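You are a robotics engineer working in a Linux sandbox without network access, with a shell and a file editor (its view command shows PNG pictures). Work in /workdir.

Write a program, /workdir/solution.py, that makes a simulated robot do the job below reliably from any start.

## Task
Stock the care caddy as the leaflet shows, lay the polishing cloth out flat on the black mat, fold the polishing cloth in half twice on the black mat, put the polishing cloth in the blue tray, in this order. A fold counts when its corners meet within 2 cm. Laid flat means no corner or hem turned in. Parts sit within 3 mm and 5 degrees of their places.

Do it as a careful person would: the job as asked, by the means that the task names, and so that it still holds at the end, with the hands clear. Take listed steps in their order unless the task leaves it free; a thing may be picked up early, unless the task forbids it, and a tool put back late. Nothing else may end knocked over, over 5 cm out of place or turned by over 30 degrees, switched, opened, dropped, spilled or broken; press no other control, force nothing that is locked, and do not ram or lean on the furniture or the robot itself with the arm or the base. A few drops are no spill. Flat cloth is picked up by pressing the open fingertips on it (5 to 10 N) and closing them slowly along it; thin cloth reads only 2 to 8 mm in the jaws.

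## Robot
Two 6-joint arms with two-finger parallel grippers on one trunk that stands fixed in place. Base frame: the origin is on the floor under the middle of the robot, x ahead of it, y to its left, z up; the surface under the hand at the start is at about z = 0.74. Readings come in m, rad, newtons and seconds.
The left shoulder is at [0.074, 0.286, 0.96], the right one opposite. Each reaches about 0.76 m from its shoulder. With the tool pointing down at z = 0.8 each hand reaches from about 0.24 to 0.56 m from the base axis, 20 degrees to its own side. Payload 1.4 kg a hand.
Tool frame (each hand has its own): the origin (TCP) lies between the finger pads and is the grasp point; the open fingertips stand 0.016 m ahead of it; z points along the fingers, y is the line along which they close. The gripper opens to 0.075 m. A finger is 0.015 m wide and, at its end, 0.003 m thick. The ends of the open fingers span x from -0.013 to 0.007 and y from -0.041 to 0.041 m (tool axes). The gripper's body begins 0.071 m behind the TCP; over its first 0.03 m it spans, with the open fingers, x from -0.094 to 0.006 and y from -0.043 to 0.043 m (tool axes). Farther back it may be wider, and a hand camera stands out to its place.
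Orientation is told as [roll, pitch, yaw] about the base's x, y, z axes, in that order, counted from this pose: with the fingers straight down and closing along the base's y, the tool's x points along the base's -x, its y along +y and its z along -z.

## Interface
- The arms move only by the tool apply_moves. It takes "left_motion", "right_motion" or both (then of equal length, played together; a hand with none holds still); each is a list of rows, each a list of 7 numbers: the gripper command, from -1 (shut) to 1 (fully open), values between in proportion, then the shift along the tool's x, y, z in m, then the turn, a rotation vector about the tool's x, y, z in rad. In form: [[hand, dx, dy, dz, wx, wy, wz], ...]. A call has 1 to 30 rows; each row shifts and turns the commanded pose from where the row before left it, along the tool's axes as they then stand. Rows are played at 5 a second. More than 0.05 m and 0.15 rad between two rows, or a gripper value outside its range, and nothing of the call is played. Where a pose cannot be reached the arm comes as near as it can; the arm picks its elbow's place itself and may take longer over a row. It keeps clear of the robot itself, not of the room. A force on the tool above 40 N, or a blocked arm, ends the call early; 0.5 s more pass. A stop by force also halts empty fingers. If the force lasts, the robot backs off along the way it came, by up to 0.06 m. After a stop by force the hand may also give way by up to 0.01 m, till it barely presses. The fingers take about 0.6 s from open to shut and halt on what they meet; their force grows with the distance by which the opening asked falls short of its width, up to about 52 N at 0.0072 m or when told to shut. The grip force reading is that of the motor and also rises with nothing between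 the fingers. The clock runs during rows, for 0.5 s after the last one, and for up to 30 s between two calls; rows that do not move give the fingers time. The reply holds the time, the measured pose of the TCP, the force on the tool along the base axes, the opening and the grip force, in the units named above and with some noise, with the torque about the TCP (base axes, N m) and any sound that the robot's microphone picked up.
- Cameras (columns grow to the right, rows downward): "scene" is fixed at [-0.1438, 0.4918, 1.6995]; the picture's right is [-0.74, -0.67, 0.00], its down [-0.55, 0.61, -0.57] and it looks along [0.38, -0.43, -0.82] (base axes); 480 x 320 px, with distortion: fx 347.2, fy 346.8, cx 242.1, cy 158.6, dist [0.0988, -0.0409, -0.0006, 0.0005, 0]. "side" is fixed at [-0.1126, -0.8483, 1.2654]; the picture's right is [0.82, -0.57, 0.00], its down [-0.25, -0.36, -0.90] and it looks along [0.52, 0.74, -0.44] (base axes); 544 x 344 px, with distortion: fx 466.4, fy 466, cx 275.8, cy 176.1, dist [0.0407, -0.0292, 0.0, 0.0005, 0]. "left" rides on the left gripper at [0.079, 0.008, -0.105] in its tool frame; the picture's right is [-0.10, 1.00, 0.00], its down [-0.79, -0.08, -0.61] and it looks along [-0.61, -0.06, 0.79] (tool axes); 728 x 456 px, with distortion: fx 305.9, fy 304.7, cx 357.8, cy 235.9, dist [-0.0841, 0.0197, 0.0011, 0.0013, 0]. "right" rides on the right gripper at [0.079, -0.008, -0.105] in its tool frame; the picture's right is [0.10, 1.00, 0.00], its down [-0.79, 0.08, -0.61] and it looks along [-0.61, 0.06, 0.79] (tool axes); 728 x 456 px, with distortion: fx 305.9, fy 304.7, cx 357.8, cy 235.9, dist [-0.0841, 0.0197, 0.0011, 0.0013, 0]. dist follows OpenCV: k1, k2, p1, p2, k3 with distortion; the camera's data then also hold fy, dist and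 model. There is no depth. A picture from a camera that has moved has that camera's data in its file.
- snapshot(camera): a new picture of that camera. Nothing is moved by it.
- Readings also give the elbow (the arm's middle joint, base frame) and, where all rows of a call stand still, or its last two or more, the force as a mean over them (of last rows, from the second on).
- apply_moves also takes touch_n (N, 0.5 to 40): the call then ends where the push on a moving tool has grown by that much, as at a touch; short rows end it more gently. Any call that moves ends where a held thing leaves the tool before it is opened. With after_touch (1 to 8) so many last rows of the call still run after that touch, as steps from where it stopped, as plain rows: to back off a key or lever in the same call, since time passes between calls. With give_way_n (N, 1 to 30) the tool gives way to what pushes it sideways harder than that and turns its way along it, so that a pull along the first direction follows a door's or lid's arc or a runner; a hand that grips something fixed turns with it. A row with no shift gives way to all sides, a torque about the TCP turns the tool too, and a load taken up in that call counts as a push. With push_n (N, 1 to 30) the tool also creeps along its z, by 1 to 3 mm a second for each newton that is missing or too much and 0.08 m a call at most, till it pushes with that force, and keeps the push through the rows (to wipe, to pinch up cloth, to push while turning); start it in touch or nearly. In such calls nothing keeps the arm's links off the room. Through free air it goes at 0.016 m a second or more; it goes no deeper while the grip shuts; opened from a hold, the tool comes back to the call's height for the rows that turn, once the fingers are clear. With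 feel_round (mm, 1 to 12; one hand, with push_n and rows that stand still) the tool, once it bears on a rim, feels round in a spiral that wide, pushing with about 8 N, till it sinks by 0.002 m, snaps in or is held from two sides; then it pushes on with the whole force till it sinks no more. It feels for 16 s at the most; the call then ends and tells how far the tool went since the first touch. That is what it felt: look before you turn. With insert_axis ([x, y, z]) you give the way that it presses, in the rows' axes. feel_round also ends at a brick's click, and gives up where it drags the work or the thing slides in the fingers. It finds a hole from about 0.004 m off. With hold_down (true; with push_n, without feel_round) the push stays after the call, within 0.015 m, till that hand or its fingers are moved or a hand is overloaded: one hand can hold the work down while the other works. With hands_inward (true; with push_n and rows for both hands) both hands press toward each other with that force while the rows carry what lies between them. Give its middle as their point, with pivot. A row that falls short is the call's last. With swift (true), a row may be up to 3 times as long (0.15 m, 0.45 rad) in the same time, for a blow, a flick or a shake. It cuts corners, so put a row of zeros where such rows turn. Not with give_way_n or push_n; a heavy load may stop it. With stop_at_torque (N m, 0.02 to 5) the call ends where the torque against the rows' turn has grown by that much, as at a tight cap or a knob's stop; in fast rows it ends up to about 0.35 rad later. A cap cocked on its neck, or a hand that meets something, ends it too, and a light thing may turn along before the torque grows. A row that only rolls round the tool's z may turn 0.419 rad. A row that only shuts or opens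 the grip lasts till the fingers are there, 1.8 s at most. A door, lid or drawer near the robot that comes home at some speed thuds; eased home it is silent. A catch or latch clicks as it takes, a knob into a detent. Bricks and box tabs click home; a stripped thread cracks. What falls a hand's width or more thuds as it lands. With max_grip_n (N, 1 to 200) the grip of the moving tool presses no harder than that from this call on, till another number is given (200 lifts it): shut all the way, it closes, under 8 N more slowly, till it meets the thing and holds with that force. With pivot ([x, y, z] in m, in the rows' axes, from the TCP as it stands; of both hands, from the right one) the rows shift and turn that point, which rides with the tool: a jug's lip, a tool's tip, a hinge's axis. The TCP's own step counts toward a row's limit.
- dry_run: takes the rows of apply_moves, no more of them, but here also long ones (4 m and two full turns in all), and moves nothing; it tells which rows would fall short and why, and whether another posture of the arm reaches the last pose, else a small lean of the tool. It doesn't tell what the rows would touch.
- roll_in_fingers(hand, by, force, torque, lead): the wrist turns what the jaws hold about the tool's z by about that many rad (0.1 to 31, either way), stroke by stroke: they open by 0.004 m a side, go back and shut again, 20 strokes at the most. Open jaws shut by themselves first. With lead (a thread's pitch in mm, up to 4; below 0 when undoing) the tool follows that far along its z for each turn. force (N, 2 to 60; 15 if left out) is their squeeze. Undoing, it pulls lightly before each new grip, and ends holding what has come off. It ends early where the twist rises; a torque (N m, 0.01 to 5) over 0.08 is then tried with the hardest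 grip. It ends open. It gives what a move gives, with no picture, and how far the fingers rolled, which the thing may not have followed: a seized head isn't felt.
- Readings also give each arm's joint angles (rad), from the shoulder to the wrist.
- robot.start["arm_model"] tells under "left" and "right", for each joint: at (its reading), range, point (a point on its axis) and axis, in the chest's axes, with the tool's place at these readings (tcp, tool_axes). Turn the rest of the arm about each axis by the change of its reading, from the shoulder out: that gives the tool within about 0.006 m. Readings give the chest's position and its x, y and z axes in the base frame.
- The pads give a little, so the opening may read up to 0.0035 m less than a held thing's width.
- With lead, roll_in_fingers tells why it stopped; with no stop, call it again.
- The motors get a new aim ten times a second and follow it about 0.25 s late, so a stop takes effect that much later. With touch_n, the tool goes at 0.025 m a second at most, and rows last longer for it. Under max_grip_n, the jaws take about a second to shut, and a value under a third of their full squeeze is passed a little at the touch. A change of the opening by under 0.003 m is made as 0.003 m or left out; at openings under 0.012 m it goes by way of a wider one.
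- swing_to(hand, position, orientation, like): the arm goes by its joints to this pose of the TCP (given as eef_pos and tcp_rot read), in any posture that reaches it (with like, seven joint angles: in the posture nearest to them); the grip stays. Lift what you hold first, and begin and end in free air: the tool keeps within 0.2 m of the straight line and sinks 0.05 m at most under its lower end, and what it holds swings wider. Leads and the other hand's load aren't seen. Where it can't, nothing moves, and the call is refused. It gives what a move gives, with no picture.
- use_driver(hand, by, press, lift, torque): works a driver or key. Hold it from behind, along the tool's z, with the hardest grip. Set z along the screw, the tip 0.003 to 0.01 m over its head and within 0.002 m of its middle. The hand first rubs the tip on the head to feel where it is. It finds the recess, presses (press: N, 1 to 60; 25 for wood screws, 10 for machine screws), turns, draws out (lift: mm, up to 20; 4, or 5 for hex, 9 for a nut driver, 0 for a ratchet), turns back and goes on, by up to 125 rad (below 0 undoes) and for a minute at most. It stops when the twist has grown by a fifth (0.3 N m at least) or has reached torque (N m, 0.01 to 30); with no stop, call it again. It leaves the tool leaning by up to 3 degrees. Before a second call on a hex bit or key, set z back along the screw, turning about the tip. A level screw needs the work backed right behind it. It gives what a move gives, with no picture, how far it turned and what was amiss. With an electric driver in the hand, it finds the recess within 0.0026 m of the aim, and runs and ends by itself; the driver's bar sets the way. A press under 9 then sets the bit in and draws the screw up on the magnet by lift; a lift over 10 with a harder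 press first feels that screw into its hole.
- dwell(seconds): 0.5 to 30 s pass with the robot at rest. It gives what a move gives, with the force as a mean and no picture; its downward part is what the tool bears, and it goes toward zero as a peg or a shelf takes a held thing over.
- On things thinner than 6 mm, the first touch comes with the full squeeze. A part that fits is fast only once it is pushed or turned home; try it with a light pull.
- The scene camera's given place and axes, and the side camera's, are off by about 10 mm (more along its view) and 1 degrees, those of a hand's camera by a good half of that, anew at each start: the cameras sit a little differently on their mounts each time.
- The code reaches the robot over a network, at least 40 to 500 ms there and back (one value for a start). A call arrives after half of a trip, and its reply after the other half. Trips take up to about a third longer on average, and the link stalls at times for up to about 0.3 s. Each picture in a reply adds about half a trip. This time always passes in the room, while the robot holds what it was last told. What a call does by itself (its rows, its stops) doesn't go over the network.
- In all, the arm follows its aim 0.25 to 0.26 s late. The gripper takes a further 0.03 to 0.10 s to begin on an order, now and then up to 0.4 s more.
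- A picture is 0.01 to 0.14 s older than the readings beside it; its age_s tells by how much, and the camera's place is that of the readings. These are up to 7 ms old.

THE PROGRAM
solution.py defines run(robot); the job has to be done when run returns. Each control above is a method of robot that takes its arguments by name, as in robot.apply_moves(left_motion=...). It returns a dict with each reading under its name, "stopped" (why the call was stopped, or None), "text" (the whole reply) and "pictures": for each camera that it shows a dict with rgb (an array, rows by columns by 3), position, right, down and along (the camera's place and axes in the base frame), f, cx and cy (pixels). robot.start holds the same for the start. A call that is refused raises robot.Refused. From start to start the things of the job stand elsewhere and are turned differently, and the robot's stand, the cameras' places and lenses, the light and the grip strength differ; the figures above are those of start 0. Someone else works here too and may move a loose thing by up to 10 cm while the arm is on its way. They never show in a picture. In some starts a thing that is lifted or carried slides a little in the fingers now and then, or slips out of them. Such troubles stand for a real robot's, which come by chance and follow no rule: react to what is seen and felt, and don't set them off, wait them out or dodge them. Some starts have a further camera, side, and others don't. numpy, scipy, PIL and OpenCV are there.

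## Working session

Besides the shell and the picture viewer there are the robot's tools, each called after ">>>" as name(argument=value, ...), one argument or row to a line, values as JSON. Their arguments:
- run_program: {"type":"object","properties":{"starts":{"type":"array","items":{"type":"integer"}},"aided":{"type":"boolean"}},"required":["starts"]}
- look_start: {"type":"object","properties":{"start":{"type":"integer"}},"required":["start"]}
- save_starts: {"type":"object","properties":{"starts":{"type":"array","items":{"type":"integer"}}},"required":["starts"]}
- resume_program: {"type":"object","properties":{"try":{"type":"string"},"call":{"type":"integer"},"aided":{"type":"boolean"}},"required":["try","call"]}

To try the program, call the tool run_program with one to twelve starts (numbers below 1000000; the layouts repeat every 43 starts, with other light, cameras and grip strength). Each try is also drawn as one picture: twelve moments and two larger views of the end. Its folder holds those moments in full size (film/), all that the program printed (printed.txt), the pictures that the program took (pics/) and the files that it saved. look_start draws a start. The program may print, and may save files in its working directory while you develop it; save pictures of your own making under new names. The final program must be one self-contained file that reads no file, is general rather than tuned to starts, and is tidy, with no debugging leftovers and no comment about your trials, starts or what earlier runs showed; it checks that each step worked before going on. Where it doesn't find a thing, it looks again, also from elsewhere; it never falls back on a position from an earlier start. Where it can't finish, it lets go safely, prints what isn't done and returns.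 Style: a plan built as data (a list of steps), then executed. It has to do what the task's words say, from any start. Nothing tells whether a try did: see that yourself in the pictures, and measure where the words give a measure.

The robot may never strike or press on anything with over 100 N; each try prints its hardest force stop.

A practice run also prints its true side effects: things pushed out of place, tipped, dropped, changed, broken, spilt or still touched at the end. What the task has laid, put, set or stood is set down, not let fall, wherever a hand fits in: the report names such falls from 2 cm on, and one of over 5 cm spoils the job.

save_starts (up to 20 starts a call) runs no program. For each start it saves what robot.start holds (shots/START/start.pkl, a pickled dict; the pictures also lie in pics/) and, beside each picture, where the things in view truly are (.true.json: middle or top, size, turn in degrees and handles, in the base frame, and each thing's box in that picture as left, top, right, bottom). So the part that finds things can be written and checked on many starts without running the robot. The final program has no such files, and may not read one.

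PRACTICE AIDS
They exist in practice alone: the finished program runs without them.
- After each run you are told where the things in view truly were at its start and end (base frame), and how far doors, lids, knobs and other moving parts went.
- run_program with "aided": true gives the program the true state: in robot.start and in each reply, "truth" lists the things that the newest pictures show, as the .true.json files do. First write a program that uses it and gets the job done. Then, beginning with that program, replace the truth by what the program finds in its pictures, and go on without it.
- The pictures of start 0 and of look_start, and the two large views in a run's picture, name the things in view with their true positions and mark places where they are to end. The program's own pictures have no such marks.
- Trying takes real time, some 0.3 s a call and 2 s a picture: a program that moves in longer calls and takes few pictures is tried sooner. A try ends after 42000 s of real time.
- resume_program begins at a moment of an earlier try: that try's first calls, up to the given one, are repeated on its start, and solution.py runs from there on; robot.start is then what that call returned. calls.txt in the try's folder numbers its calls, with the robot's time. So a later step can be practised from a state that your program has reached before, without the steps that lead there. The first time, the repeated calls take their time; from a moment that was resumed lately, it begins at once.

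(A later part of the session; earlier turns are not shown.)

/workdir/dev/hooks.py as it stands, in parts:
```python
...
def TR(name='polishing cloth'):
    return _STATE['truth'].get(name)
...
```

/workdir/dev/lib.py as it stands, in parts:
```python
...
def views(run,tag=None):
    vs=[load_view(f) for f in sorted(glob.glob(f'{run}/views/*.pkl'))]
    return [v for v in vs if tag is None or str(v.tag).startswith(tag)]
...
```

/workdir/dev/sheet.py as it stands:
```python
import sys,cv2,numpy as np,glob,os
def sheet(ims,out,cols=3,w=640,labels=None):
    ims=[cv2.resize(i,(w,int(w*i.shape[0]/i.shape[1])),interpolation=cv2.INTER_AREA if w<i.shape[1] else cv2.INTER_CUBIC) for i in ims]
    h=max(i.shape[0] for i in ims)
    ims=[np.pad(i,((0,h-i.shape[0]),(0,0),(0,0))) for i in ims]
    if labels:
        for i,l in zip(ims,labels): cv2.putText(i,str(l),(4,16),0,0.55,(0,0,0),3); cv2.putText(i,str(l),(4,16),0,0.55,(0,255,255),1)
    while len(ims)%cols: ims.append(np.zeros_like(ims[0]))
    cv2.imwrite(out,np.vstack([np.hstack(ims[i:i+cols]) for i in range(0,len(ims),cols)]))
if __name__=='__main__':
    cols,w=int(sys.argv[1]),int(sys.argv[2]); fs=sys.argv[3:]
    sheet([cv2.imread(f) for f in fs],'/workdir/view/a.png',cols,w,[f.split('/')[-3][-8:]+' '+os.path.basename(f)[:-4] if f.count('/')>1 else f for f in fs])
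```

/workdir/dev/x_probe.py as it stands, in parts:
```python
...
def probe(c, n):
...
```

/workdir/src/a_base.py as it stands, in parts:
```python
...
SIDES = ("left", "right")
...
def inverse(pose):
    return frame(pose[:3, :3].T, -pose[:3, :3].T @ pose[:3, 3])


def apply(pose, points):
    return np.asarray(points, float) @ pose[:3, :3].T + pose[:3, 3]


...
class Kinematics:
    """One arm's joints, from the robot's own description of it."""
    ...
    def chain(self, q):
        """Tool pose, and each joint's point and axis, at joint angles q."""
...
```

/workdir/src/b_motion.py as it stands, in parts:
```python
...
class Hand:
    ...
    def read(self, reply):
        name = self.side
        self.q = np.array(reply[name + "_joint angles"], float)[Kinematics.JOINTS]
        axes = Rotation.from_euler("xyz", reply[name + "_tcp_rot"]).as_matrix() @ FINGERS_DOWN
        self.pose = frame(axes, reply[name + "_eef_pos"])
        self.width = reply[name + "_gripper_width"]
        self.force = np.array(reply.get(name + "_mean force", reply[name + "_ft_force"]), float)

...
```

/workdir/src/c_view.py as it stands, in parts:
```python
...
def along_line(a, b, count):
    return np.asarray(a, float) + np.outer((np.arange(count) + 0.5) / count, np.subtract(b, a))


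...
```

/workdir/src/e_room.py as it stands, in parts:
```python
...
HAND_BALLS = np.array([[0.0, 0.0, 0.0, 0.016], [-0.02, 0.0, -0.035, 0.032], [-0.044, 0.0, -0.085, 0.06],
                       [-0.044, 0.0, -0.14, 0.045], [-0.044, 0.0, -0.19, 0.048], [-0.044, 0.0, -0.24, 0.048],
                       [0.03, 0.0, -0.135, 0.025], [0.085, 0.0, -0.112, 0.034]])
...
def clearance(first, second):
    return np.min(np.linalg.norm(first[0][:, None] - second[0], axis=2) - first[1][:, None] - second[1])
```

```bash
cd /workdir && for s in 0 1 2 13; do echo == $s; cat runs/010_start$s/log.txt | cut -c1-220; done; cat > dev/t_probe.py <<'E'
from lib import *
import collections,re
c=collections.Counter()
for f in sorted(glob.glob('runs/010_start*/probe.pkl')):
    data,st=pickle.load(open(f,'rb'))
    for d in data: c[(d['kind'],re.sub(r'[-\d.]+','#',d['text'])[:260])]+=1
for k,v in c.most_common(25): print(v,k)
print(data[0]['text']); print(data[1]['text'])
E
./py dev/t_probe.py
```

```text
== 0
[12 t12.2 r29] mat [ 0.343  0.029 -0.021] [0.353, 0.03, 0.744]
[28 t93.2 r307] press left 0.01 [-0.002 -0.001  0.01 ] [0.1 0.4 0. ] [-0.552  0.41  -0.371]
[29 t94.2 r309] press left 0.0 [-0.002 -0.001  0.003] [-0.3 -0.3  7.7] [-0.372  0.548 -0.367]
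[30 t95.3 r311] press left -0.01 [-0.003 -0.001  0.003] [-1.8 -1.2 13.7] [-0.372  0.548 -0.367]
[31 t96.3 r313] press left -0.02 [-0.002 -0.001  0.002] [-1.9 -1.  23.2] [-0.291  0.553 -0.37 ]
[32 t97.3 r315] press left -0.03 [-0.004  0.    -0.001] [-2.3 -0.7 31.6] [ 0.183  0.969 -0.366]
[36 t103.9 r327] press left 0.01 [ 0.    -0.001  0.014] [-0.3  0.3  1.3] [-0.327 -0.304  0.424]
[37 t104.9 r329] press left 0.0 [-0.002 -0.     0.004] [ 0.6 -0.8  5.3] [-0.11   0.155  0.425]
[38 t106.0 r331] press left -0.01 [-0.002 -0.001  0.003] [-0.1  0.1  7.2] [-0.11   0.155  0.425]
[39 t107.0 r332] press left -0.02 [-0.002 -0.     0.003] [-1.4  0.5 10.4] [-0.113  0.157  0.428]
[40 t108.0 r334] press left -0.03 [-0.001 -0.     0.002] [-2.8  0.  12.3] [0.042 0.213 0.426]
[45 t117.2 r350] press right 0.01 [-0.003 -0.001  0.01 ] [-0.8 -0.1  1.4] [-0.249  0.259 -0.033]
[46 t118.2 r352] press right 0.0 [-0.003 -0.001  0.005] [-0.4 -0.5  7. ] [-0.243  0.255 -0.032]
[47 t119.2 r354] press right -0.01 [-0.003 -0.001  0.003] [-0.3 -1.3 11.7] [-0.187  0.474  0.081]
[48 t120.3 r356] press right -0.02 [-0.003 -0.001  0.003] [-1.5 -1.7 20.7] [-0.15   0.59   0.081]
[49 t121.3 r358] press right -0.03 [-0.003 -0.001  0.002] [-1.  -1.1 26.7] [-0.594  1.027  0.136]
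[53 t127.7 r370] press right 0.01 [-0.004 -0.003  0.011] [-0.4 -1.1  0.3] [ 0.181 -0.521 -0.174]
[54 t128.8 r372] press right 0.0 [-0.004 -0.003  0.004] [-0.8 -0.1  3.8] [ 0.098 -0.375 -0.174]
[55 t129.8 r375] press right -0.01 [-0.004 -0.003  0.004] [0. 0. 7.] [ 0.197 -0.318 -0.173]
[56 t130.8 r377] press right -0.02 [-0.004 -0.003  0.003] [-0.6 -1.   9.8] [ 0.254 -0.286 -0.174]
[57 t131.8 r379] press right -0.03 [-0.004 -0.003  0.002] [-1.3 -0.8 12.6] [ 0.352 -0.229 -0.174]
== 1
[12 t12.6 r31] mat [ 0.459 -0.024 -0.013] [0.453, -0.02, 0.744]
[28 t127.8 r359] press left 0.01 [-0.001 -0.     0.011] [-0.4  0.1  0.2] [-0.098 -0.019 -0.216]
[29 t128.7 r361] press left 0.0 [-0.001 -0.001  0.005] [-0.2  0.5  6. ] [-0.099 -0.021 -0.218]
[30 t129.6 r363] press left -0.01 [-0.001 -0.001  0.004] [-0.2  0.9  8.6] [-0.099 -0.021 -0.218]
[31 t130.7 r365] press left -0.02 [-0.002 -0.001  0.004] [-1.3  2.3 14.3] [-0.147  0.011 -0.332]
[32 t131.7 r367] press left -0.03 [-0.001 -0.001  0.004] [-1.5  2.4 18.3] [-0.131  0.133 -0.219]
[36 t138.3 r379] press left 0.01 [-0.003  0.002  0.011] [-0.3  0.8  0.4] [ 0.582  0.149 -0.19 ]
[37 t139.4 r381] press left 0.0 [-0.004  0.002  0.006] [0.4 1.1 5. ] [ 0.606  0.198 -0.19 ]
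[38 t140.5 r383] press left -0.01 [-0.004  0.002  0.005] [-1.5  0.8  7.5] [ 0.606  0.198 -0.19 ]
[39 t141.6 r385] press left -0.02 [-0.005  0.002  0.005] [-2.6  1.8 11.5] [ 0.53   0.298 -0.209]
[40 t142.6 r387] press left -0.03 [-0.005  0.002  0.005] [-0.6  1.8 13. ] [ 0.326  0.405 -0.138]
[45 t151.9 r405] press right 0.01 [-0.001 -0.001  0.01 ] [-0.4  0.4  1.2] [ 0.021 -0.159 -0.068]
[46 t152.8 r406] press right 0.0 [-0.001 -0.     0.002] [-0.4 -1.8  5.5] [-0.006 -0.11  -0.068]
[47 t153.7 r408] press right -0.01 [-0.002 -0.     0.001] [ 0.1 -1.2  9.5] [-0.009 -0.113 -0.064]
[48 t154.6 r410] press right -0.02 [-0.002 -0.     0.001] [-0.9 -1.6 13.5] [ 0.094 -0.063 -0.063]
[49 t155.5 r411] press right -0.03 [-0.002 -0.     0.   ] [-0.9 -1.1 18.2] [ 0.094 -0.058 -0.066]
[53 t161.8 r422] press right 0.01 [-0.006 -0.001  0.008] [-0.9 -0.3  0.2] [-0.073  1.092 -0.442]
[54 t162.7 r423] press right 0.0 [-0.005  0.     0.002] [-1.   0.4  5.3] [-0.112  0.893 -0.395]
[55 t163.6 r425] press right -0.01 [-0.005 -0.     0.001] [-1.4  0.4  5.3] [-0.114  0.892 -0.393]
[56 t164.4 r426] press right -0.02 [-0.005 -0.     0.001] [ 0.2 -0.2  9.9] [-0.109  0.895 -0.512]
[57 t165.3 r428] press right -0.03 [-0.005  0.     0.   ] [-0.5  1.  12.9] [-0.109  0.893 -0.397]
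== 2
[12 t16.4 r37] mat [0.348 0.132 0.016] [0.353, 0.13, 0.744]
[28 t195.4 r416] press left 0.01 [-0.002 -0.001  0.009] [-0.1 -0.7  0.8] [0.129 0.125 0.185]
[29 t196.5 r418] press left 0.0 [-0.002 -0.001  0.002] [0.2 1.7 9.5] [0.18  0.336 0.185]
[30 t197.6 r420] press left -0.01 [-0.002 -0.001  0.001] [-1.2  1.3 16.4] [0.18  0.335 0.185]
[31 t198.6 r422] press left -0.02 [-0.002 -0.001 -0.   ] [-0.6  2.6 28.8] [0.175 0.804 0.185]
[32 t199.7 r424] press left -0.03 [-0.004 -0.001 -0.003] [-0.3  1.7 37.9] [0.273 1.711 0.129]
[36 t207.3 r437] press left 0.01 [-0.001  0.001  0.011] [-0.5  0.2  0.9] [-0.015  0.088  0.262]
[37 t208.5 r439] press left 0.0 [-0.001  0.001  0.002] [0.1 0.3 3.5] [0.006 0.198 0.318]
[38 t209.7 r441] press left -0.01 [-0.     0.001  0.001] [ 0.5 -0.1  7.9] [0.007 0.197 0.318]
[39 t210.9 r443] press left -0.02 [-0.001  0.001  0.001] [-0.8  0.9 11.2] [0.008 0.198 0.375]
[40 t212.0 r445] press left -0.03 [-0.     0.001 -0.   ] [-1.9  0.6 13.2] [-0.108  0.218  0.376]
[45 t222.3 r459] press right 0.01 [-0.001 -0.002  0.01 ] [-0.1 -0.4  0.9] [ 0.165 -0.052  0.084]
[46 t223.7 r461] press right 0.0 [-0.001 -0.002  0.005] [ 1.1 -0.9  5.1] [ 0.159 -0.059  0.196]
[47 t225.1 r462] press right -0.01 [-0.002 -0.001  0.004] [0.9 0.3 9.3] [ 0.168 -0.053  0.314]
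[48 t226.5 r464] press right -0.02 [-0.002 -0.001  0.004] [-0.1 -2.8 12.6] [0.1   0.055 0.37 ]
[49 t227.9 r466] press right -0.03 [-0.002 -0.002  0.003] [-0.2 -1.8 17.8] [0.173 0.147 0.371]
[53 t235.8 r477] press right 0.01 [-0.003 -0.003  0.009] [1.2 0.9 0.4] [-0.347  0.6    0.009]
[54 t237.1 r479] press right 0.0 [-0.003 -0.003  0.005] [0.6 0.8 3.6] [-0.343  0.594 -0.108]
[55 t238.3 r480] press right -0.01 [-0.003 -0.003  0.004] [-2.6 -1.5  7.1] [-0.254  0.669 -0.086]
[56 t239.7 r482] press right -0.02 [-0.003 -0.003  0.003] [-0.9 -0.8 10.4] [-0.253  0.669 -0.086]
[57 t240.9 r484] press right -0.03 [-0.004 -0.003  0.003] [-2.2 -2.  12.9] [-0.257  0.667 -0.089]
== 13
[12 t14.3 r33] mat [ 0.504 -0.02  -0.007] [0.503, -0.02, 0.744]
[28 t172.8 r408] press left 0.01 [-0.001 -0.     0.01 ] [-0.8  0.6  0.6] [-0.068 -0.011 -0.092]
[29 t174.0 r409] press left 0.0 [-0.001  0.     0.004] [-0.7  0.4  5.2] [ 0.019  0.135 -0.093]
[30 t175.2 r411] press left -0.01 [-0.001  0.     0.004] [-1.2  1.4  7.8] [ 0.019  0.135 -0.093]
[31 t176.4 r412] press left -0.02 [-0.001  0.     0.003] [-0.8  0.9 12.7] [ 0.019  0.134 -0.093]
[32 t177.7 r415] press left -0.03 [-0.002 -0.     0.003] [-0.5  2.3 15.3] [ 0.021  0.135 -0.207]
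[36 t184.7 r426] press left 0.01 [-0.001 -0.001  0.017] [ 2.  -0.6 -0.6] [-0.198 -0.989  0.065]
[37 t185.9 r427] press left 0.0 [-0.001 -0.001  0.005] [-1.6 -0.7 -0.1] [-0.121 -0.838  0.008]
[38 t187.1 r429] press left -0.01 [-0.    -0.001  0.004] [-0.1  0.   5.4] [-0.173 -0.809 -0.001]
[39 t188.3 r431] press left -0.02 [-0.    -0.001  0.004] [-0.8  0.8  8.7] [-0.27  -0.761  0.034]
[40 t189.6 r433] press left -0.03 [-0.001 -0.001  0.004] [-1.   2.3 10.5] [-0.372 -0.71   0.071]
[45 t199.5 r449] press right 0.01 [-0.002  0.001  0.011] [0.7 0.1 0.9] [ 0.13   0.006 -0.042]
[46 t200.5 r450] press right 0.0 [-0.002  0.001  0.002] [ 0.7 -0.3  3.7] [0.034 0.084 0.073]
[47 t201.5 r452] press right -0.01 [-0.002  0.001  0.001] [-0.4 -0.9  6.8] [ 0.086  0.105 -0.043]
[48 t202.5 r454] press right -0.02 [-0.002  0.001  0.001] [ 0.8 -1.4 11. ] [ 0.086  0.105 -0.043]
[49 t203.5 r456] press right -0.03 [-0.002  0.001  0.   ] [-1.1 -1.2 14.7] [ 0.084  0.105 -0.042]
[53 t210.2 r465] press right 0.01 [-0.005 -0.001  0.012] [-0.7  0.4  0.2] [-0.02   1.046 -0.324]
[54 t211.2 r467] press right 0.0 [-0.006 -0.001  0.003] [0.7 0.6 4.8] [-0.064  1.148 -0.325]
[55 t212.2 r469] press right -0.01 [-0.005 -0.001  0.002] [1.1 1.5 7.5] [-0.062  1.15  -0.324]
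[56 t213.3 r470] press right -0.02 [-0.006 -0.001  0.001] [-1.4 -0.1 10.7] [-0.032  1.222 -0.32 ]
[57 t214.3 r472] press right -0.03 [-0.006 -0.001  0.001] [ 0.1  1.  13.6] [-0.062  1.148 -0.324]
1634 ('arm', 'every row is in reach')
618 ('body', 'every row is in reach')
355 ('arm', 'left hand would fall short: row # (row #: the arm would meet the other arm; short by # m and # rad; another posture of the arm reaches the last pose)')
156 ('arm', 'left hand would fall short: row #, #, # (row #: the arm would meet the other arm; short by # m and # rad; another posture of the arm reaches the last pose)\nright hand would fall short: row #, # (row #: the arm would meet the other arm; short by # m and # rad; ')
147 ('arm', 'right hand would fall short: row # (row #: the arm would meet the other arm; short by # m and # rad; another posture of the arm reaches the last pose)')
119 ('arm', 'left hand would fall short: row #, # (row #: the arm would meet the other arm; short by # m and # rad; another posture of the arm reaches the last pose)\nright hand would fall short: row #, # (row #: the arm would meet the other arm; short by # m and # rad; ano')
80 ('body', "right hand would fall short: row #, #, #, # (row #: the arm would meet the robot's body; short by # m and # rad; no clear posture reaches the last pose from here; it does with the tool turned by [#, #, #] rad about the base axes)")
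72 ('body', "left hand would fall short: row #, #, #, #, # (row #: the arm would meet the robot's body; short by # m and # rad; no clear posture reaches the last pose from here; it does with the tool turned by [#, #, #] rad about the base axes)")
59 ('body', "left hand would fall short: row #, #, #, # (row #: the arm would meet the robot's body; short by # m and # rad; no clear posture reaches the last pose from here; it does with the tool turned by [#, #, #] rad about the base axes)")
54 ('body', "right hand would fall short: row #, #, #, #, # (row #: the arm would meet the robot's body; short by # m and # rad; no clear posture reaches the last pose from here; it does with the tool turned by [#, #, #] rad about the base axes)")
49 ('body', "left hand would fall short: row #, #, # (row #: the arm would meet the robot's body; short by # m and # rad; no clear posture reaches the last pose from here; it does with the tool turned by [#, #, #] rad about the base axes)")
48 ('body', "right hand would fall short: row #, #, # (row #: the arm would meet the robot's body; short by # m and # rad; no clear posture reaches the last pose from here; it does with the tool turned by [#, #, #] rad about the base axes)")
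47 ('arm', "right hand would fall short: row #, #, #, #, #, #, #, #, #, #, #, #, #, #, #, #, #, #, #, #, #, #, #, #, #, #, #, #, # (row #: the arm would meet the robot's body; short by # m and # rad; another posture of the arm reaches the last pose)")
47 ('arm', "left hand would fall short: row #, #, #, #, #, #, #, #, #, #, #, #, #, #, #, #, #, #, #, #, #, #, #, #, #, #, #, #, # (row #: the arm would meet the robot's body; short by # m and # rad; another posture of the arm reaches the last pose)")
47 ('body', "left hand would fall short: row #, # (row #: the arm would meet the robot's body; short by # m and # rad; no clear posture reaches the last pose from here; it does with the tool turned by [#, #, #] rad about the base axes)")
44 ('body', "right hand would fall short: row # (row #: the arm would meet the robot's body; short by # m and # rad; no clear posture reaches the last pose from here; it does with the tool turned by [#, #, #] rad about the base axes)")
39 ('arm', "right hand would fall short: row #, #, #, #, #, #, #, #, #, #, #, #, #, #, #, #, #, #, #, #, #, #, #, #, #, #, #, #, # (row #: the arm would meet the robot's body; short by # m and # rad; no clear posture reaches the last pose from here; it does with the tool ")
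38 ('body', "right hand would fall short: row #, # (row #: the arm would meet the robot's body; short by # m and # rad; no clear posture reaches the last pose from here; it does with the tool turned by [#, #, #] rad about the base axes)")
36 ('body', "left hand would fall short: row # (row #: the arm would meet the robot's body; short by # m and # rad; no clear posture reaches the last pose from here; it does with the tool turned by [#, #, #] rad about the base axes)")
35 ('arm', 'left hand would fall short: row #, #, # (row #: the arm would meet the other arm; short by # m and # rad; another posture of the arm reaches the last pose)\nright hand would fall short: row # (row #: the arm would meet the other arm; short by # m and # rad; ano')
34 ('body', "left hand would fall short: row #, #, #, #, #, # (row #: the arm would meet the robot's body; short by # m and # rad; no clear posture reaches the last pose from here; it does with the tool turned by [#, #, #] rad about the base axes)")
34 ('arm', "left hand would fall short: row #, #, #, #, #, #, #, #, #, #, #, #, #, #, #, #, #, #, #, #, #, #, #, #, #, #, #, #, # (row #: the arm would meet the robot's body; short by # m and # rad; no clear posture reaches the last pose from here; it does with the tool t")
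31 ('body', "left hand would fall short: row #, #, #, #, #, #, #, #, #, #, #, #, #, # (row #: the arm would meet the robot's body; short by # m and # rad; no clear posture reaches the last pose from here)")
30 ('body', "right hand would fall short: row #, #, #, #, #, # (row #: the arm would meet the robot's body; short by # m and # rad; no clear posture reaches the last pose from here; it does with the tool turned by [#, #, #] rad about the base axes)")
28 ('body', "left hand would fall short: row #, #, #, #, #, #, #, # (row #: the arm would meet the robot's body; short by # m and # rad; no clear posture reaches the last pose from here)")
left hand would fall short: row 21, 22 (row 21: the arm would meet the other arm; short by 0.006 m and 0.0 rad; another posture of the arm reaches the last pose)
right hand would fall short: row 20, 21 (row 20: the arm would meet the other arm; short by 0.007 m and 0.0 rad; another posture of the arm reaches the last pose)
left hand would fall short: row 28, 29 (row 28: the arm would meet the robot's body; short by 0.005 m and 0.0 rad; no clear posture reaches the last pose from here; it does with the tool turned by [-0.105, 0.244, 0.0] rad about the base axes)
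```

```bash
cd /workdir && cat > dev/t_probe.py <<'E'
from lib import *
import re
arm=[];body=[]
for f in sorted(glob.glob('runs/010_start*/probe.pkl')):
    data,st=pickle.load(open(f,'rb'))
    K={s:Kinematics(st,s) for s in SIDES}
    for d in data:
        t=d['text']; n=len(next(iter(d['qs'].values())))
        ev=[(int(m[1])-1,m[0],m[2],float(m[3])) for m in re.findall(r"(\w+) hand would fall short:[^(]*\(row (\d+): ([^;]*); short by ([\d.]+)",t)]
        if 'every row' not in t and not ev: print(t); continue
        ev.sort()
        if ev and ev[0][0]<2: continue
        k=ev[0][0] if ev else n
        ch=lambda s,i:K[s].chain(d['qs'][s][i])[:2]
        if d['kind']=='arm':
            hit=bool(ev) and 'other arm' in ev[0][2]
            for i in {max(k-2,0),max(k-5,0)}: arm.append((ch('left',i),ch('right',i),0))
            if hit: arm.append((ch('left',k),ch('right',k),1))
        else:
            s=list(d['qs'])[0]; hit=bool(ev) and 'body' in ev[0][2]
            body.append((ch(s,max(k-2,0)),s,0))
            if hit: body.append((ch(s,k),s,1))
pickle.dump((arm,body),open('dev/probe_data.pkl','wb'))
print(len(arm),sum(a[2] for a in arm),len(body),sum(a[2] for a in body))
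def balls(c):
    return np.vstack([apply(c[0],HAND_BALLS[:,:3]),along_line(c[1][2],c[1][3],5)]),np.r_[HAND_BALLS[:,3],np.full(5,.05)]
cl=np.array([clearance(balls(a),balls(b)) for a,b,h in arm]); h=np.array([a[2] for a in arm])>0
print('hit',np.percentile(cl[h],[0,1,5,25,50,75,95,99,100])); print('free',np.percentile(cl[~h],[0,1,5,25,50]))
c=arm[0][0]; print(apply(inverse(c[0]),c[1]))
E
./py dev/t_probe.py 2>&1 | tail -20
```

```text
6078 937 2862 1122
hit [-0.0828 -0.0697 -0.0582 -0.0308 -0.0027  0.0107  0.0314  0.0431  0.0653]
free [-0.1192 -0.0956 -0.0779 -0.0386  0.0019]
[[ 0.4079 -0.2032 -0.0481]
 [ 0.3897 -0.195  -0.089 ]
 [ 0.1858 -0.1034 -0.2295]
 [-0.044  -0.     -0.2403]
 [-0.08    0.0161 -0.1663]
 [-0.044  -0.     -0.131 ]]
```

```bash
cd /workdir && cat > dev/t_probe2.py <<'E'
from lib import *
arm,body=pickle.load(open('dev/probe_data.pkl','rb'))
TL=np.array([a[0][0] for a in arm]); TR=np.array([a[1][0] for a in arm]); PL=np.array([a[0][1] for a in arm]); PR=np.array([a[1][1] for a in arm]); h=np.array([a[2] for a in arm])>0
init=np.array([[0,0,0,.012],[-.015,0,-.035,.022],[-.044,0,-.085,.035],[-.01,0,-.085,.035],[-.075,0,-.085,.03],[-.044,0,-.13,.035],[-.044,0,-.17,.035],[0.03,0,-.13,.02],[.08,0,-.11,.025]])
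def arm_pts(P):
    return np.stack([P[:,4],(P[:,3]+P[:,4])/2,P[:,3]]+[P[:,3]+(P[:,2]-P[:,3])*s for s in (.25,.5,.75,1.)],1)
AL,AR=arm_pts(PL),arm_pts(PR); n=len(init); m=AL.shape[1]
def model(x,grad=False):
    B=x[:4*n].reshape(n,4); ra=x[4*n:]; r=np.r_[B[:,3],ra]; C=B[:,:3]*[1,0,1]
    L=np.concatenate([np.einsum('nij,kj->nki',TL[:,:3,:3],C)+TL[:,None,:3,3],AL],1); R=np.concatenate([np.einsum('nij,kj->nki',TR[:,:3,:3],C)+TR[:,None,:3,3],AR],1)
    D=L[:,:,None]-R[:,None]; d=np.linalg.norm(D,axis=3); c=d-r[:,None]-r[None]
    k=c.reshape(len(c),-1).argmin(1); i,j=np.divmod(k,n+m); N=np.arange(len(c)); cl=c[N,i,j]
    if not grad: return cl,i,j
    s=np.where(h,1,-1); z=s*cl/0.004; w=np.where(h,3.,1.)
    loss=(w*np.log1p(np.logaddexp(0,z))).mean(); g=w*s/0.004/(1+np.exp(-np.clip(z,-50,50)))/(1+np.logaddexp(0,z))/len(c)
    u=D[N,i,j]/d[N,i,j][:,None]; G=np.zeros((n+m,4))
    np.add.at(G,i,np.c_[np.einsum('nji,nj->ni',TL[:,:3,:3],u),-np.ones(len(c))]*g[:,None]); np.add.at(G,j,np.c_[-np.einsum('nji,nj->ni',TR[:,:3,:3],u),-np.ones(len(c))]*g[:,None])
    G[:,1]=0
    return loss,np.r_[G[:n].ravel(),G[n:,3]]
x=np.r_[init.ravel(),np.full(m,.035)]; mo=0*x; v=0*x
for it in range(500):
    l,g=model(x,True); mo=.9*mo+.1*g; v=.99*v+.01*g*g; x=x-(0.0008 if it<350 else 0.0002)*mo/(np.sqrt(v/(1-.99**(it+1)))+1e-3)
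    if it%100==0: print(it,l)
cl,i,j=model(x); print(x[:4*n].reshape(n,4),x[4*n:])
print('hit',np.percentile(cl[h],[0,1,5,25,50,75,95,99,100])); print('free',np.percentile(cl[~h],[0,1,5,25,50]))
print(np.bincount(np.r_[i[h],j[h]],minlength=n+m))
np.save('dev/balls.npy',x)
E
./py dev/t_probe2.py 2>&1 | tail -30
```

```text
0 1.1519743115660595
100 0.650619907985303
200 0.6466554810708983
300 0.6462551916209637
400 0.6462009527591241
[[-0.027   0.      0.035   0.0064]
 [-0.0188  0.     -0.0078 -0.0156]
 [-0.0283  0.     -0.0754  0.0076]
 [-0.0468  0.     -0.0555  0.0099]
 [-0.078   0.     -0.0502  0.0226]
 [-0.0492  0.     -0.1576  0.009 ]
 [-0.0859  0.     -0.2042  0.0212]
 [ 0.0027  0.     -0.0944  0.0043]
 [ 0.0861  0.     -0.1198  0.0065]] [ 0.0519  0.0142  0.0063 -0.0376 -0.0279  0.0274  0.0907]
hit [-0.0348 -0.0248 -0.0222 -0.0152 -0.0074  0.0024  0.0232  0.0462  0.0567]
free [-0.0966 -0.0782 -0.05   -0.0004  0.0189]
[   6    0   12    7   72    0   70   14  156 1460    0   15    0    0    0   62]
```

```bash
cd /workdir && cat > dev/t_probe3.py <<'E'
from lib import *
import re
def balls(c):
    return np.vstack([apply(c[0],HAND_BALLS[:,:3]),along_line(c[1][2],c[1][3],5)]),np.r_[HAND_BALLS[:,3],np.full(5,.05)]
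data,st=pickle.load(open('runs/010_start0/probe.pkl','rb'))
K={s:Kinematics(st,s) for s in SIDES}
for d in [d for d in data if d['kind']=='arm'][:45]:
    n=len(d['qs']['left'])
    cl=[]
    for i in range(0,n,2):
        a,b=[balls(K[s].chain(d['qs'][s][i])) for s in SIDES]; c=np.linalg.norm(a[0][:,None]-b[0],axis=2)-a[1][:,None]-b[1]; cl.append(int(1000*c.min()))
    print(n,cl,np.unravel_index(c.argmin(),c.shape)[0],np.unravel_index(c.argmin(),c.shape)[1],re.sub(r'hand would fall short: row|the arm would meet|; short by.*?\)','',d['text']).replace('\n',' | ')[:150])
E
./py dev/t_probe3.py 2>&1 | tail -50
```

```text
28 [181, 157, 134, 111, 88, 65, 44, 23, 4, -11, -24, -32, -44, -56] 11 5 every row is in reach
19 [162, 147, 134, 123, 112, 104, 98, 95, 96, 96] 2 7 every row is in reach
29 [87, 64, 41, 19, -1, -21, -39, -52, -58, -55, -43, -32, -53, -69, -65] 7 2 left  28, 29 (row 28:  the other arm | right  29 (row 29:  the other arm
29 [217, 198, 180, 163, 146, 130, 115, 102, 87, 67, 48, 29, 12, -2, -13] 2 7 every row is in reach
20 [237, 214, 192, 170, 148, 126, 105, 84, 64, 44] 7 7 every row is in reach
29 [208, 186, 164, 142, 120, 99, 78, 58, 38, 19, 3, -17, -37, -47, -46] 6 2 every row is in reach
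18 [74, 55, 37, 22, 11, 4, -13, -35, -58] 3 2 left  12, 13 (row 12:  the other arm | right  11, 12 (row 11:  the other arm
24 [178, 157, 136, 116, 97, 78, 61, 46, 33, 17, -4, -27] 2 2 right  23 (row 23:  the other arm
29 [210, 186, 162, 138, 115, 92, 70, 47, 22, -1, -25, -46, -61, -59, -42] 2 7 every row is in reach
29 [199, 180, 161, 139, 115, 92, 70, 47, 25, 4, -16, -34, -49, -58, -63] 4 4 left  19, 20, 21 (row 19:  the other arm | right  20 (row 20:  the other arm
29 [175, 152, 130, 108, 87, 67, 48, 24, 1, -22, -45, -67, -85, -92, -80] 2 2 every row is in reach
29 [213, 190, 169, 147, 125, 104, 83, 63, 43, 24, 8, -4, -10, -8, -16] 7 6 left  1, 2 (row 1:  the robot's body
20 [285, 264, 244, 225, 206, 188, 170, 154, 136, 118] 2 4 every row is in reach
29 [145, 121, 98, 74, 50, 27, 4, -17, -37, -52, -56, -46, -44, -33, -48] 4 11 left  20, 21, 22 (row 20:  the other arm | right  21, 22 (row 21:  the other arm
29 [161, 136, 112, 87, 63, 39, 15, -8, -31, -52, -67, -62, -44, -22, -6] 11 5 every row is in reach
22 [164, 144, 121, 98, 75, 53, 32, 12, -4, -17, -23] 4 10 left  16, 17, 18 (row 16:  the other arm | right  17, 18 (row 17:  the other arm
16 [242, 222, 202, 182, 163, 144, 126, 108] 2 7 right  1 (row 1:  the robot's body
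24 [206, 182, 158, 134, 110, 86, 63, 40, 17, -3, -23, -40] 2 2 left  18 (row 18:  the other arm
29 [178, 156, 136, 116, 97, 80, 65, 52, 41, 30, 15, 3, -10, -20, -24] 11 5 right  1, 2, 3, 4, 5, 6, 7, 8, 9, 10, 11, 12, 13, 14, 15, 16, 17, 18, 19, 20, 21, 22, 23, 24, 25, 26, 27, 28, 29 (row 1:  the robot's body
29 [72, 47, 21, -3, -29, -54, -79, -101, -101, -83, -65, -72, -72, -60, -51] 10 11 every row is in reach
27 [161, 136, 111, 87, 63, 39, 15, -6, -30, -54, -76, -85, -70, -57] 2 6 left  11, 12, 13 (row 11:  the other arm | right  12, 13 (row 12:  the other arm
18 [163, 141, 119, 98, 76, 55, 34, 13, -7] 2 2 left  17 (row 17:  the other arm
21 [149, 125, 102, 78, 55, 32, 9, -12, -33, -51, -65] 2 2 every row is in reach
19 [125, 103, 82, 62, 45, 31, 6, -19, -42, -51] 7 7 left  1, 2, 3, 4, 5, 6, 7, 8, 9, 10, 11, 12, 13, 14, 15, 16, 17, 18, 19 (row 1:  the robot's body
29 [160, 138, 115, 93, 71, 50, 29, 9, -8, -23, -33, -35, -28, -15, -9] 2 1 every row is in reach
29 [225, 200, 176, 151, 127, 103, 80, 57, 35, 15, -2, -16, -25, -23, -43] 6 7 every row is in reach
28 [151, 127, 104, 81, 59, 38, 19, 2, -11, -19, -26, -41, -49, -74] 10 4 left  14, 15 (row 14:  the other arm | right  13, 14 (row 13:  the other arm
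29 [203, 181, 160, 141, 122, 105, 89, 76, 66, 59, 55, 45, 31, 20, 4] 9 5 right  1, 2, 3, 4, 5, 6, 7, 8, 9, 10, 11, 12, 13, 14, 15, 16, 17, 18, 19, 20, 21, 22, 23, 24, 25, 26, 27, 28, 29 (row 1:  the robot's body
29 [249, 226, 204, 182, 161, 141, 122, 104, 88, 73, 62, 54, 38, 19, 4] 2 7 left  1, 2, 3, 4, 5, 6, 7, 8, 9, 10, 11, 12, 13, 14 (row 1:  the robot's body
27 [111, 90, 69, 47, 26, 5, -15, -35, -54, -68, -68, -53, -35, -14] 2 7 every row is in reach
17 [120, 98, 76, 55, 35, 17, 2, -8, -13] 2 7 left  16 (row 16:  the other arm
17 [171, 151, 132, 114, 97, 81, 67, 55, 36] 11 5 every row is in reach
20 [133, 115, 98, 82, 68, 56, 46, 31, 11, -7] 10 5 every row is in reach
17 [135, 121, 108, 97, 87, 78, 72, 67, 65] 2 7 every row is in reach
28 [197, 173, 150, 128, 105, 82, 59, 37, 15, -6, -27, -47, -64, -75] 2 2 every row is in reach
29 [229, 205, 181, 158, 134, 111, 88, 65, 43, 22, 3, -14, -26, -32, -44] 2 2 left  26, 27 (row 26:  the other arm | right  25, 26 (row 25:  the other arm
18 [132, 108, 85, 61, 37, 14, -9, -32, -56] 2 2 every row is in reach
29 [140, 117, 95, 74, 53, 34, 18, 5, -3, -5, -9, -33, -52, -46, -24] 7 7 every row is in reach
29 [189, 166, 143, 121, 99, 76, 53, 31, 10, -10, -28, -43, -51, -50, -54] 2 6 every row is in reach
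28 [256, 231, 207, 183, 159, 136, 112, 89, 66, 44, 23, 3, -13, -28] 2 2 right  1, 2, 3, 4, 5, 6, 7, 8, 9, 10, 11, 12, 13, 14, 15, 16, 17, 18, 19, 20, 21, 22, 23, 24, 25, 26, 27, 28 (row 1:  the robot's body
15 [204, 183, 164, 145, 127, 110, 95, 82] 2 2 left  2, 3, 4, 5, 6, 7, 8 (row 2:  the robot's body
29 [121, 96, 72, 47, 23, 0, -23, -45, -62, -64, -49, -48, -60, -67, -64] 2 2 every row is in reach
29 [153, 130, 106, 83, 60, 36, 13, -9, -32, -55, -78, -99, -104, -86, -64] 2 2 every row is in reach
29 [274, 249, 223, 198, 173, 149, 124, 100, 76, 53, 31, 11, -5, -18, -22] 2 7 every row is in reach
20 [163, 148, 135, 120, 99, 80, 62, 46, 32, 23] 7 7 every row is in reach
```

```bash
cd /workdir && python3 - <<'E'
import re
s=open('dev/t_probe2.py').read()
s=s.replace("init=np.array([[0,0,0,.012],[-.015,0,-.035,.022],[-.044,0,-.085,.035],[-.01,0,-.085,.035],[-.075,0,-.085,.03],[-.044,0,-.13,.035],[-.044,0,-.17,.035],[0.03,0,-.13,.02],[.08,0,-.11,.025]])",
"init=np.array([[0,0,0,.022],[-.015,0,-.035,.035],[-.06,0,-.06,.035],[-.015,0,-.085,.05],[-.07,0,-.085,.05],[-.044,0,-.13,.05],[-.044,0,-.17,.05],[0.03,0,-.13,.03],[.08,0,-.11,.04]])")
s=s.replace("""    loss=(w*np.log1p(np.logaddexp(0,z))).mean(); g=w*s/0.004/(1+np.exp(-np.clip(z,-50,50)))/(1+np.logaddexp(0,z))/len(c)""",
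"""    sg=1/(1+np.exp(-np.clip(z,-50,50))); s2=1/(1+np.exp(-np.clip(z/2,-50,50)))
    loss=np.where(h,6*np.logaddexp(0,z),s2).mean(); g=s/0.004*np.where(h,6*sg,s2*(1-s2)/2)/len(c)""")
s=s.replace("np.full(m,.035)","np.full(m,.05)")
open('dev/t_probe2.py','w').write(s)
E
./py dev/t_probe2.py 2>&1 | tail -30
```

```text
0 0.6739523453635584
100 0.4559742044703883
200 0.453430355234509
300 0.44902035920521954
400 0.4490186234526038
[[-0.0189  0.     -0.0184  0.0004]
 [-0.0272  0.     -0.0584  0.0076]
 [-0.0404  0.     -0.0036  0.0126]
 [-0.0386  0.     -0.1031  0.0459]
 [-0.0586  0.     -0.0918  0.0476]
 [-0.0478  0.     -0.155   0.0253]
 [-0.0427  0.     -0.2161  0.0608]
 [-0.0145  0.     -0.1439  0.0064]
 [ 0.0997  0.     -0.1274  0.0048]] [0.0572 0.0467 0.0393 0.0441 0.0389 0.0397 0.0838]
hit [-0.0571 -0.0381 -0.0328 -0.0264 -0.0202 -0.0142 -0.0064  0.0001  0.0062]
free [-0.1173 -0.0995 -0.0815 -0.0277  0.0013]
[   0    0    4   74  110    0  235    0  125 1233    1    3   23   20    0   46]
```

```bash
cd /workdir && cat > dev/t_probe4.py <<'E'
from lib import *
arm,body=pickle.load(open('dev/probe_data.pkl','rb'))
T=np.array([b[0][0] for b in body]); h=np.array([b[2] for b in body])>0; sg=np.array([1 if b[1]=='left' else -1 for b in body])
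B=np.array([[0,0,0.005,.012],[-.02,0,-.03,.02],[-.03,0,-.095,.04],[-.062,0,-.085,.04],[0.085,0,-.115,.03]])
def cl(x):
    b=np.c_[x[3:].reshape(-1,3)[:,0],np.zeros(len(B)),x[3:].reshape(-1,3)[:,1:]]
    P=np.einsum('nij,kj->nki',T[:,:3,:3],b[:,:3])+T[:,None,:3,3]
    d=np.stack([P[...,0]-x[0],np.abs(P[...,1])-x[1],P[...,2]-x[2]],-1)
    return np.linalg.norm(np.maximum(d,0),axis=2)+np.minimum(d.max(2),0)-b[:,3]
x0=np.r_[.15,.45,.81,B[:,[0,2,3]].ravel()]
for y0 in (.35,.45,.7):
    x0[1]=y0
    f=lambda x:np.log1p(np.logaddexp(0,np.where(h,1,-1)*cl(x).min(1)/.003)).mean()+20*np.sum((x-x0)[3:]**2)
    r=optimize.minimize(f,x0,method='L-BFGS-B'); x=r.x; c=cl(x).min(1)
    print(r.fun,x[:3],x[3:].reshape(-1,3)); print('hit',np.percentile(c[h],[0,1,5,25,50,75,95,99,100])); print('free',np.percentile(c[~h],[0,1,5,25,50])); print(np.bincount(cl(x).argmin(1)[h]))
i=np.flatnonzero(h&(c>0.015))[:12]
for k in i: print(T[k,:3,3],T[k,:3,2],T[k,:3,0],sg[k],c[k])
E
./py dev/t_probe4.py 2>&1 | tail -50
```

```text
0.2328552386898615 [0.1632 0.419  0.8573] [[-0.0026  0.0049  0.0088]
 [-0.0143 -0.0316  0.0245]
 [-0.0277 -0.0856  0.0467]
 [-0.0621 -0.0823  0.0463]
 [ 0.0829 -0.1222  0.0176]]
hit [-0.0187 -0.0171 -0.0138 -0.0084 -0.0048 -0.0017  0.0073  0.055   0.0886]
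free [-0.0083 -0.0054 -0.0015  0.0046  0.0083]
[ 36  85 558 272 171]
0.27318848136577895 [0.1649 0.4182 0.8519] [[-0.0023  0.0057  0.0084]
 [-0.0153 -0.0301  0.025 ]
 [-0.03   -0.095   0.04  ]
 [-0.0425 -0.0811  0.0548]
 [ 0.0818 -0.1176  0.0187]]
hit [-0.0241 -0.0222 -0.0184 -0.0089 -0.0048 -0.0009  0.0069  0.0585  0.0919]
free [-0.012  -0.0092 -0.0047  0.0045  0.0084]
[ 42  85   0 813 182]
0.44862539299512094 [0.168  0.7    0.8472] [[-0.0037  0.0031  0.0081]
 [-0.0189 -0.0318  0.0216]
 [-0.0316 -0.0949  0.0383]
 [-0.0438 -0.0802  0.0512]
 [ 0.0808 -0.1129  0.018 ]]
hit [-0.064  -0.0298 -0.0202 -0.0087 -0.0037  0.0002  0.0077  0.0542  0.0974]
free [-0.075  -0.0582 -0.0347  0.0006  0.0077]
[ 85  46   0 819 172]
[ 0.2086 -0.3565  0.8132] [-0. -0. -1.] [-0.8761  0.4822  0.    ] -1 0.035548157872384495
[ 0.17   -0.1222  0.8928] [ 0.3901  0.4962 -0.7756] [-0.1078 -0.812  -0.5737] -1 0.037384981190781735
[0.1893 0.2893 0.7799] [-0. -0. -1.] [-0.9997 -0.0261  0.    ] 1 0.015140328154408945
[0.1957 0.2266 0.8883] [ 0.5309 -0.2784 -0.8004] [-0.3875 -0.9197  0.0628] 1 0.041132711839366606
[ 0.2214 -0.3102  0.8346] [-0. -0. -1.] [-0.9995 -0.0331  0.    ] -1 0.048986264755596004
[ 0.1957 -0.237   0.881 ] [-0.  0. -1.] [-0.838  -0.5456  0.    ] -1 0.03536276434515391
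[0.2215 0.3872 0.9322] [ 0.4041  0.2525 -0.8792] [-0.5256 -0.7225 -0.4491] 1 0.09321346698648941
[ 0.1829 -0.3769  0.939 ] [ 0.6206 -0.3406 -0.7063] [ 0.4576  0.8888 -0.0265] -1 0.08290110147973567
[ 0.2086 -0.3191  0.8439] [-0. -0. -1.] [-0.9893 -0.146   0.    ] -1 0.03609839484112459
[0.1957 0.2765 0.8617] [-0. -0. -1.] [-0.8903  0.4554  0.    ] 1 0.024932342268809814
[0.2021 0.3271 0.7799] [ 0.0874  0.017  -0.996 ] [-0.9879  0.1297 -0.0845] 1 0.020381825221984125
[0.1957 0.374  0.8741] [-0.  0. -1.] [-0.8273 -0.5618  0.    ] 1 0.030822368932152112
```

```bash
cd /workdir && cat dev/sheet.py; cat > dev/t.py <<'E'
from lib import *
ims=[]
for s in (0,13):
    for v in views(f'runs/010_start{s}','parts')+views(f'runs/010_start{s}','leaflet'): ims.append(v.rgb[...,::-1])
sheet(ims,3)
E
./py dev/t.py
```

```text
import sys,cv2,numpy as np,glob,os
def sheet(ims,out,cols=3,w=640,labels=None):
    ims=[cv2.resize(i,(w,int(w*i.shape[0]/i.shape[1])),interpolation=cv2.INTER_AREA if w<i.shape[1] else cv2.INTER_CUBIC) for i in ims]
    h=max(i.shape[0] for i in ims)
    ims=[np.pad(i,((0,h-i.shape[0]),(0,0),(0,0))) for i in ims]
    if labels:
        for i,l in zip(ims,labels): cv2.putText(i,str(l),(4,16),0,0.55,(0,0,0),3); cv2.putText(i,str(l),(4,16),0,0.55,(0,255,255),1)
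    while len(ims)%cols: ims.append(np.zeros_like(ims[0]))
    cv2.imwrite(out,np.vstack([np.hstack(ims[i:i+cols]) for i in range(0,len(ims),cols)]))
if __name__=='__main__':
    cols,w=int(sys.argv[1]),int(sys.argv[2]); fs=sys.argv[3:]
    sheet([cv2.imread(f) for f in fs],'/workdir/view/a.png',cols,w,[f.split('/')[-3][-8:]+' '+os.path.basename(f)[:-4] if f.count('/')>1 else f for f in fs])Traceback (most recent call last):
  File "/workdir/dev/t.py", line 5, in <module>
    sheet(ims,3)
    ~~~~~^^^^^^^
  File "/workdir/dev/sheet.py", line 9, in sheet
    cv2.imwrite(out,np.vstack([np.hstack(ims[i:i+cols]) for i in range(0,len(ims),cols)]))
    ~~~~~~~~~~~^^^^^^^^^^^^^^^^^^^^^^^^^^^^^^^^^^^^^^^^^^^^^^^^^^^^^^^^^^^^^^^^^^^^^^^^^^^
cv2.error: OpenCV(4.12.0) :-1: error: (-5:Bad argument) in function 'imwrite'
> Overload resolution failed:
>  - Expected 'filename' to be a str or path-like object
>  - Expected 'filename' to be a str or path-like object
```

```bash
cd /workdir && cat >> dev/lib.py <<'E'
def show(ims,cols=3,w=640,labels=None): sheet(ims,'/workdir/view/a.png',cols,w,labels)
E
sed -i 's/sheet(ims,3)/show(ims,3)/' dev/t.py && ./py dev/t.py
```

```text
(no output)
```

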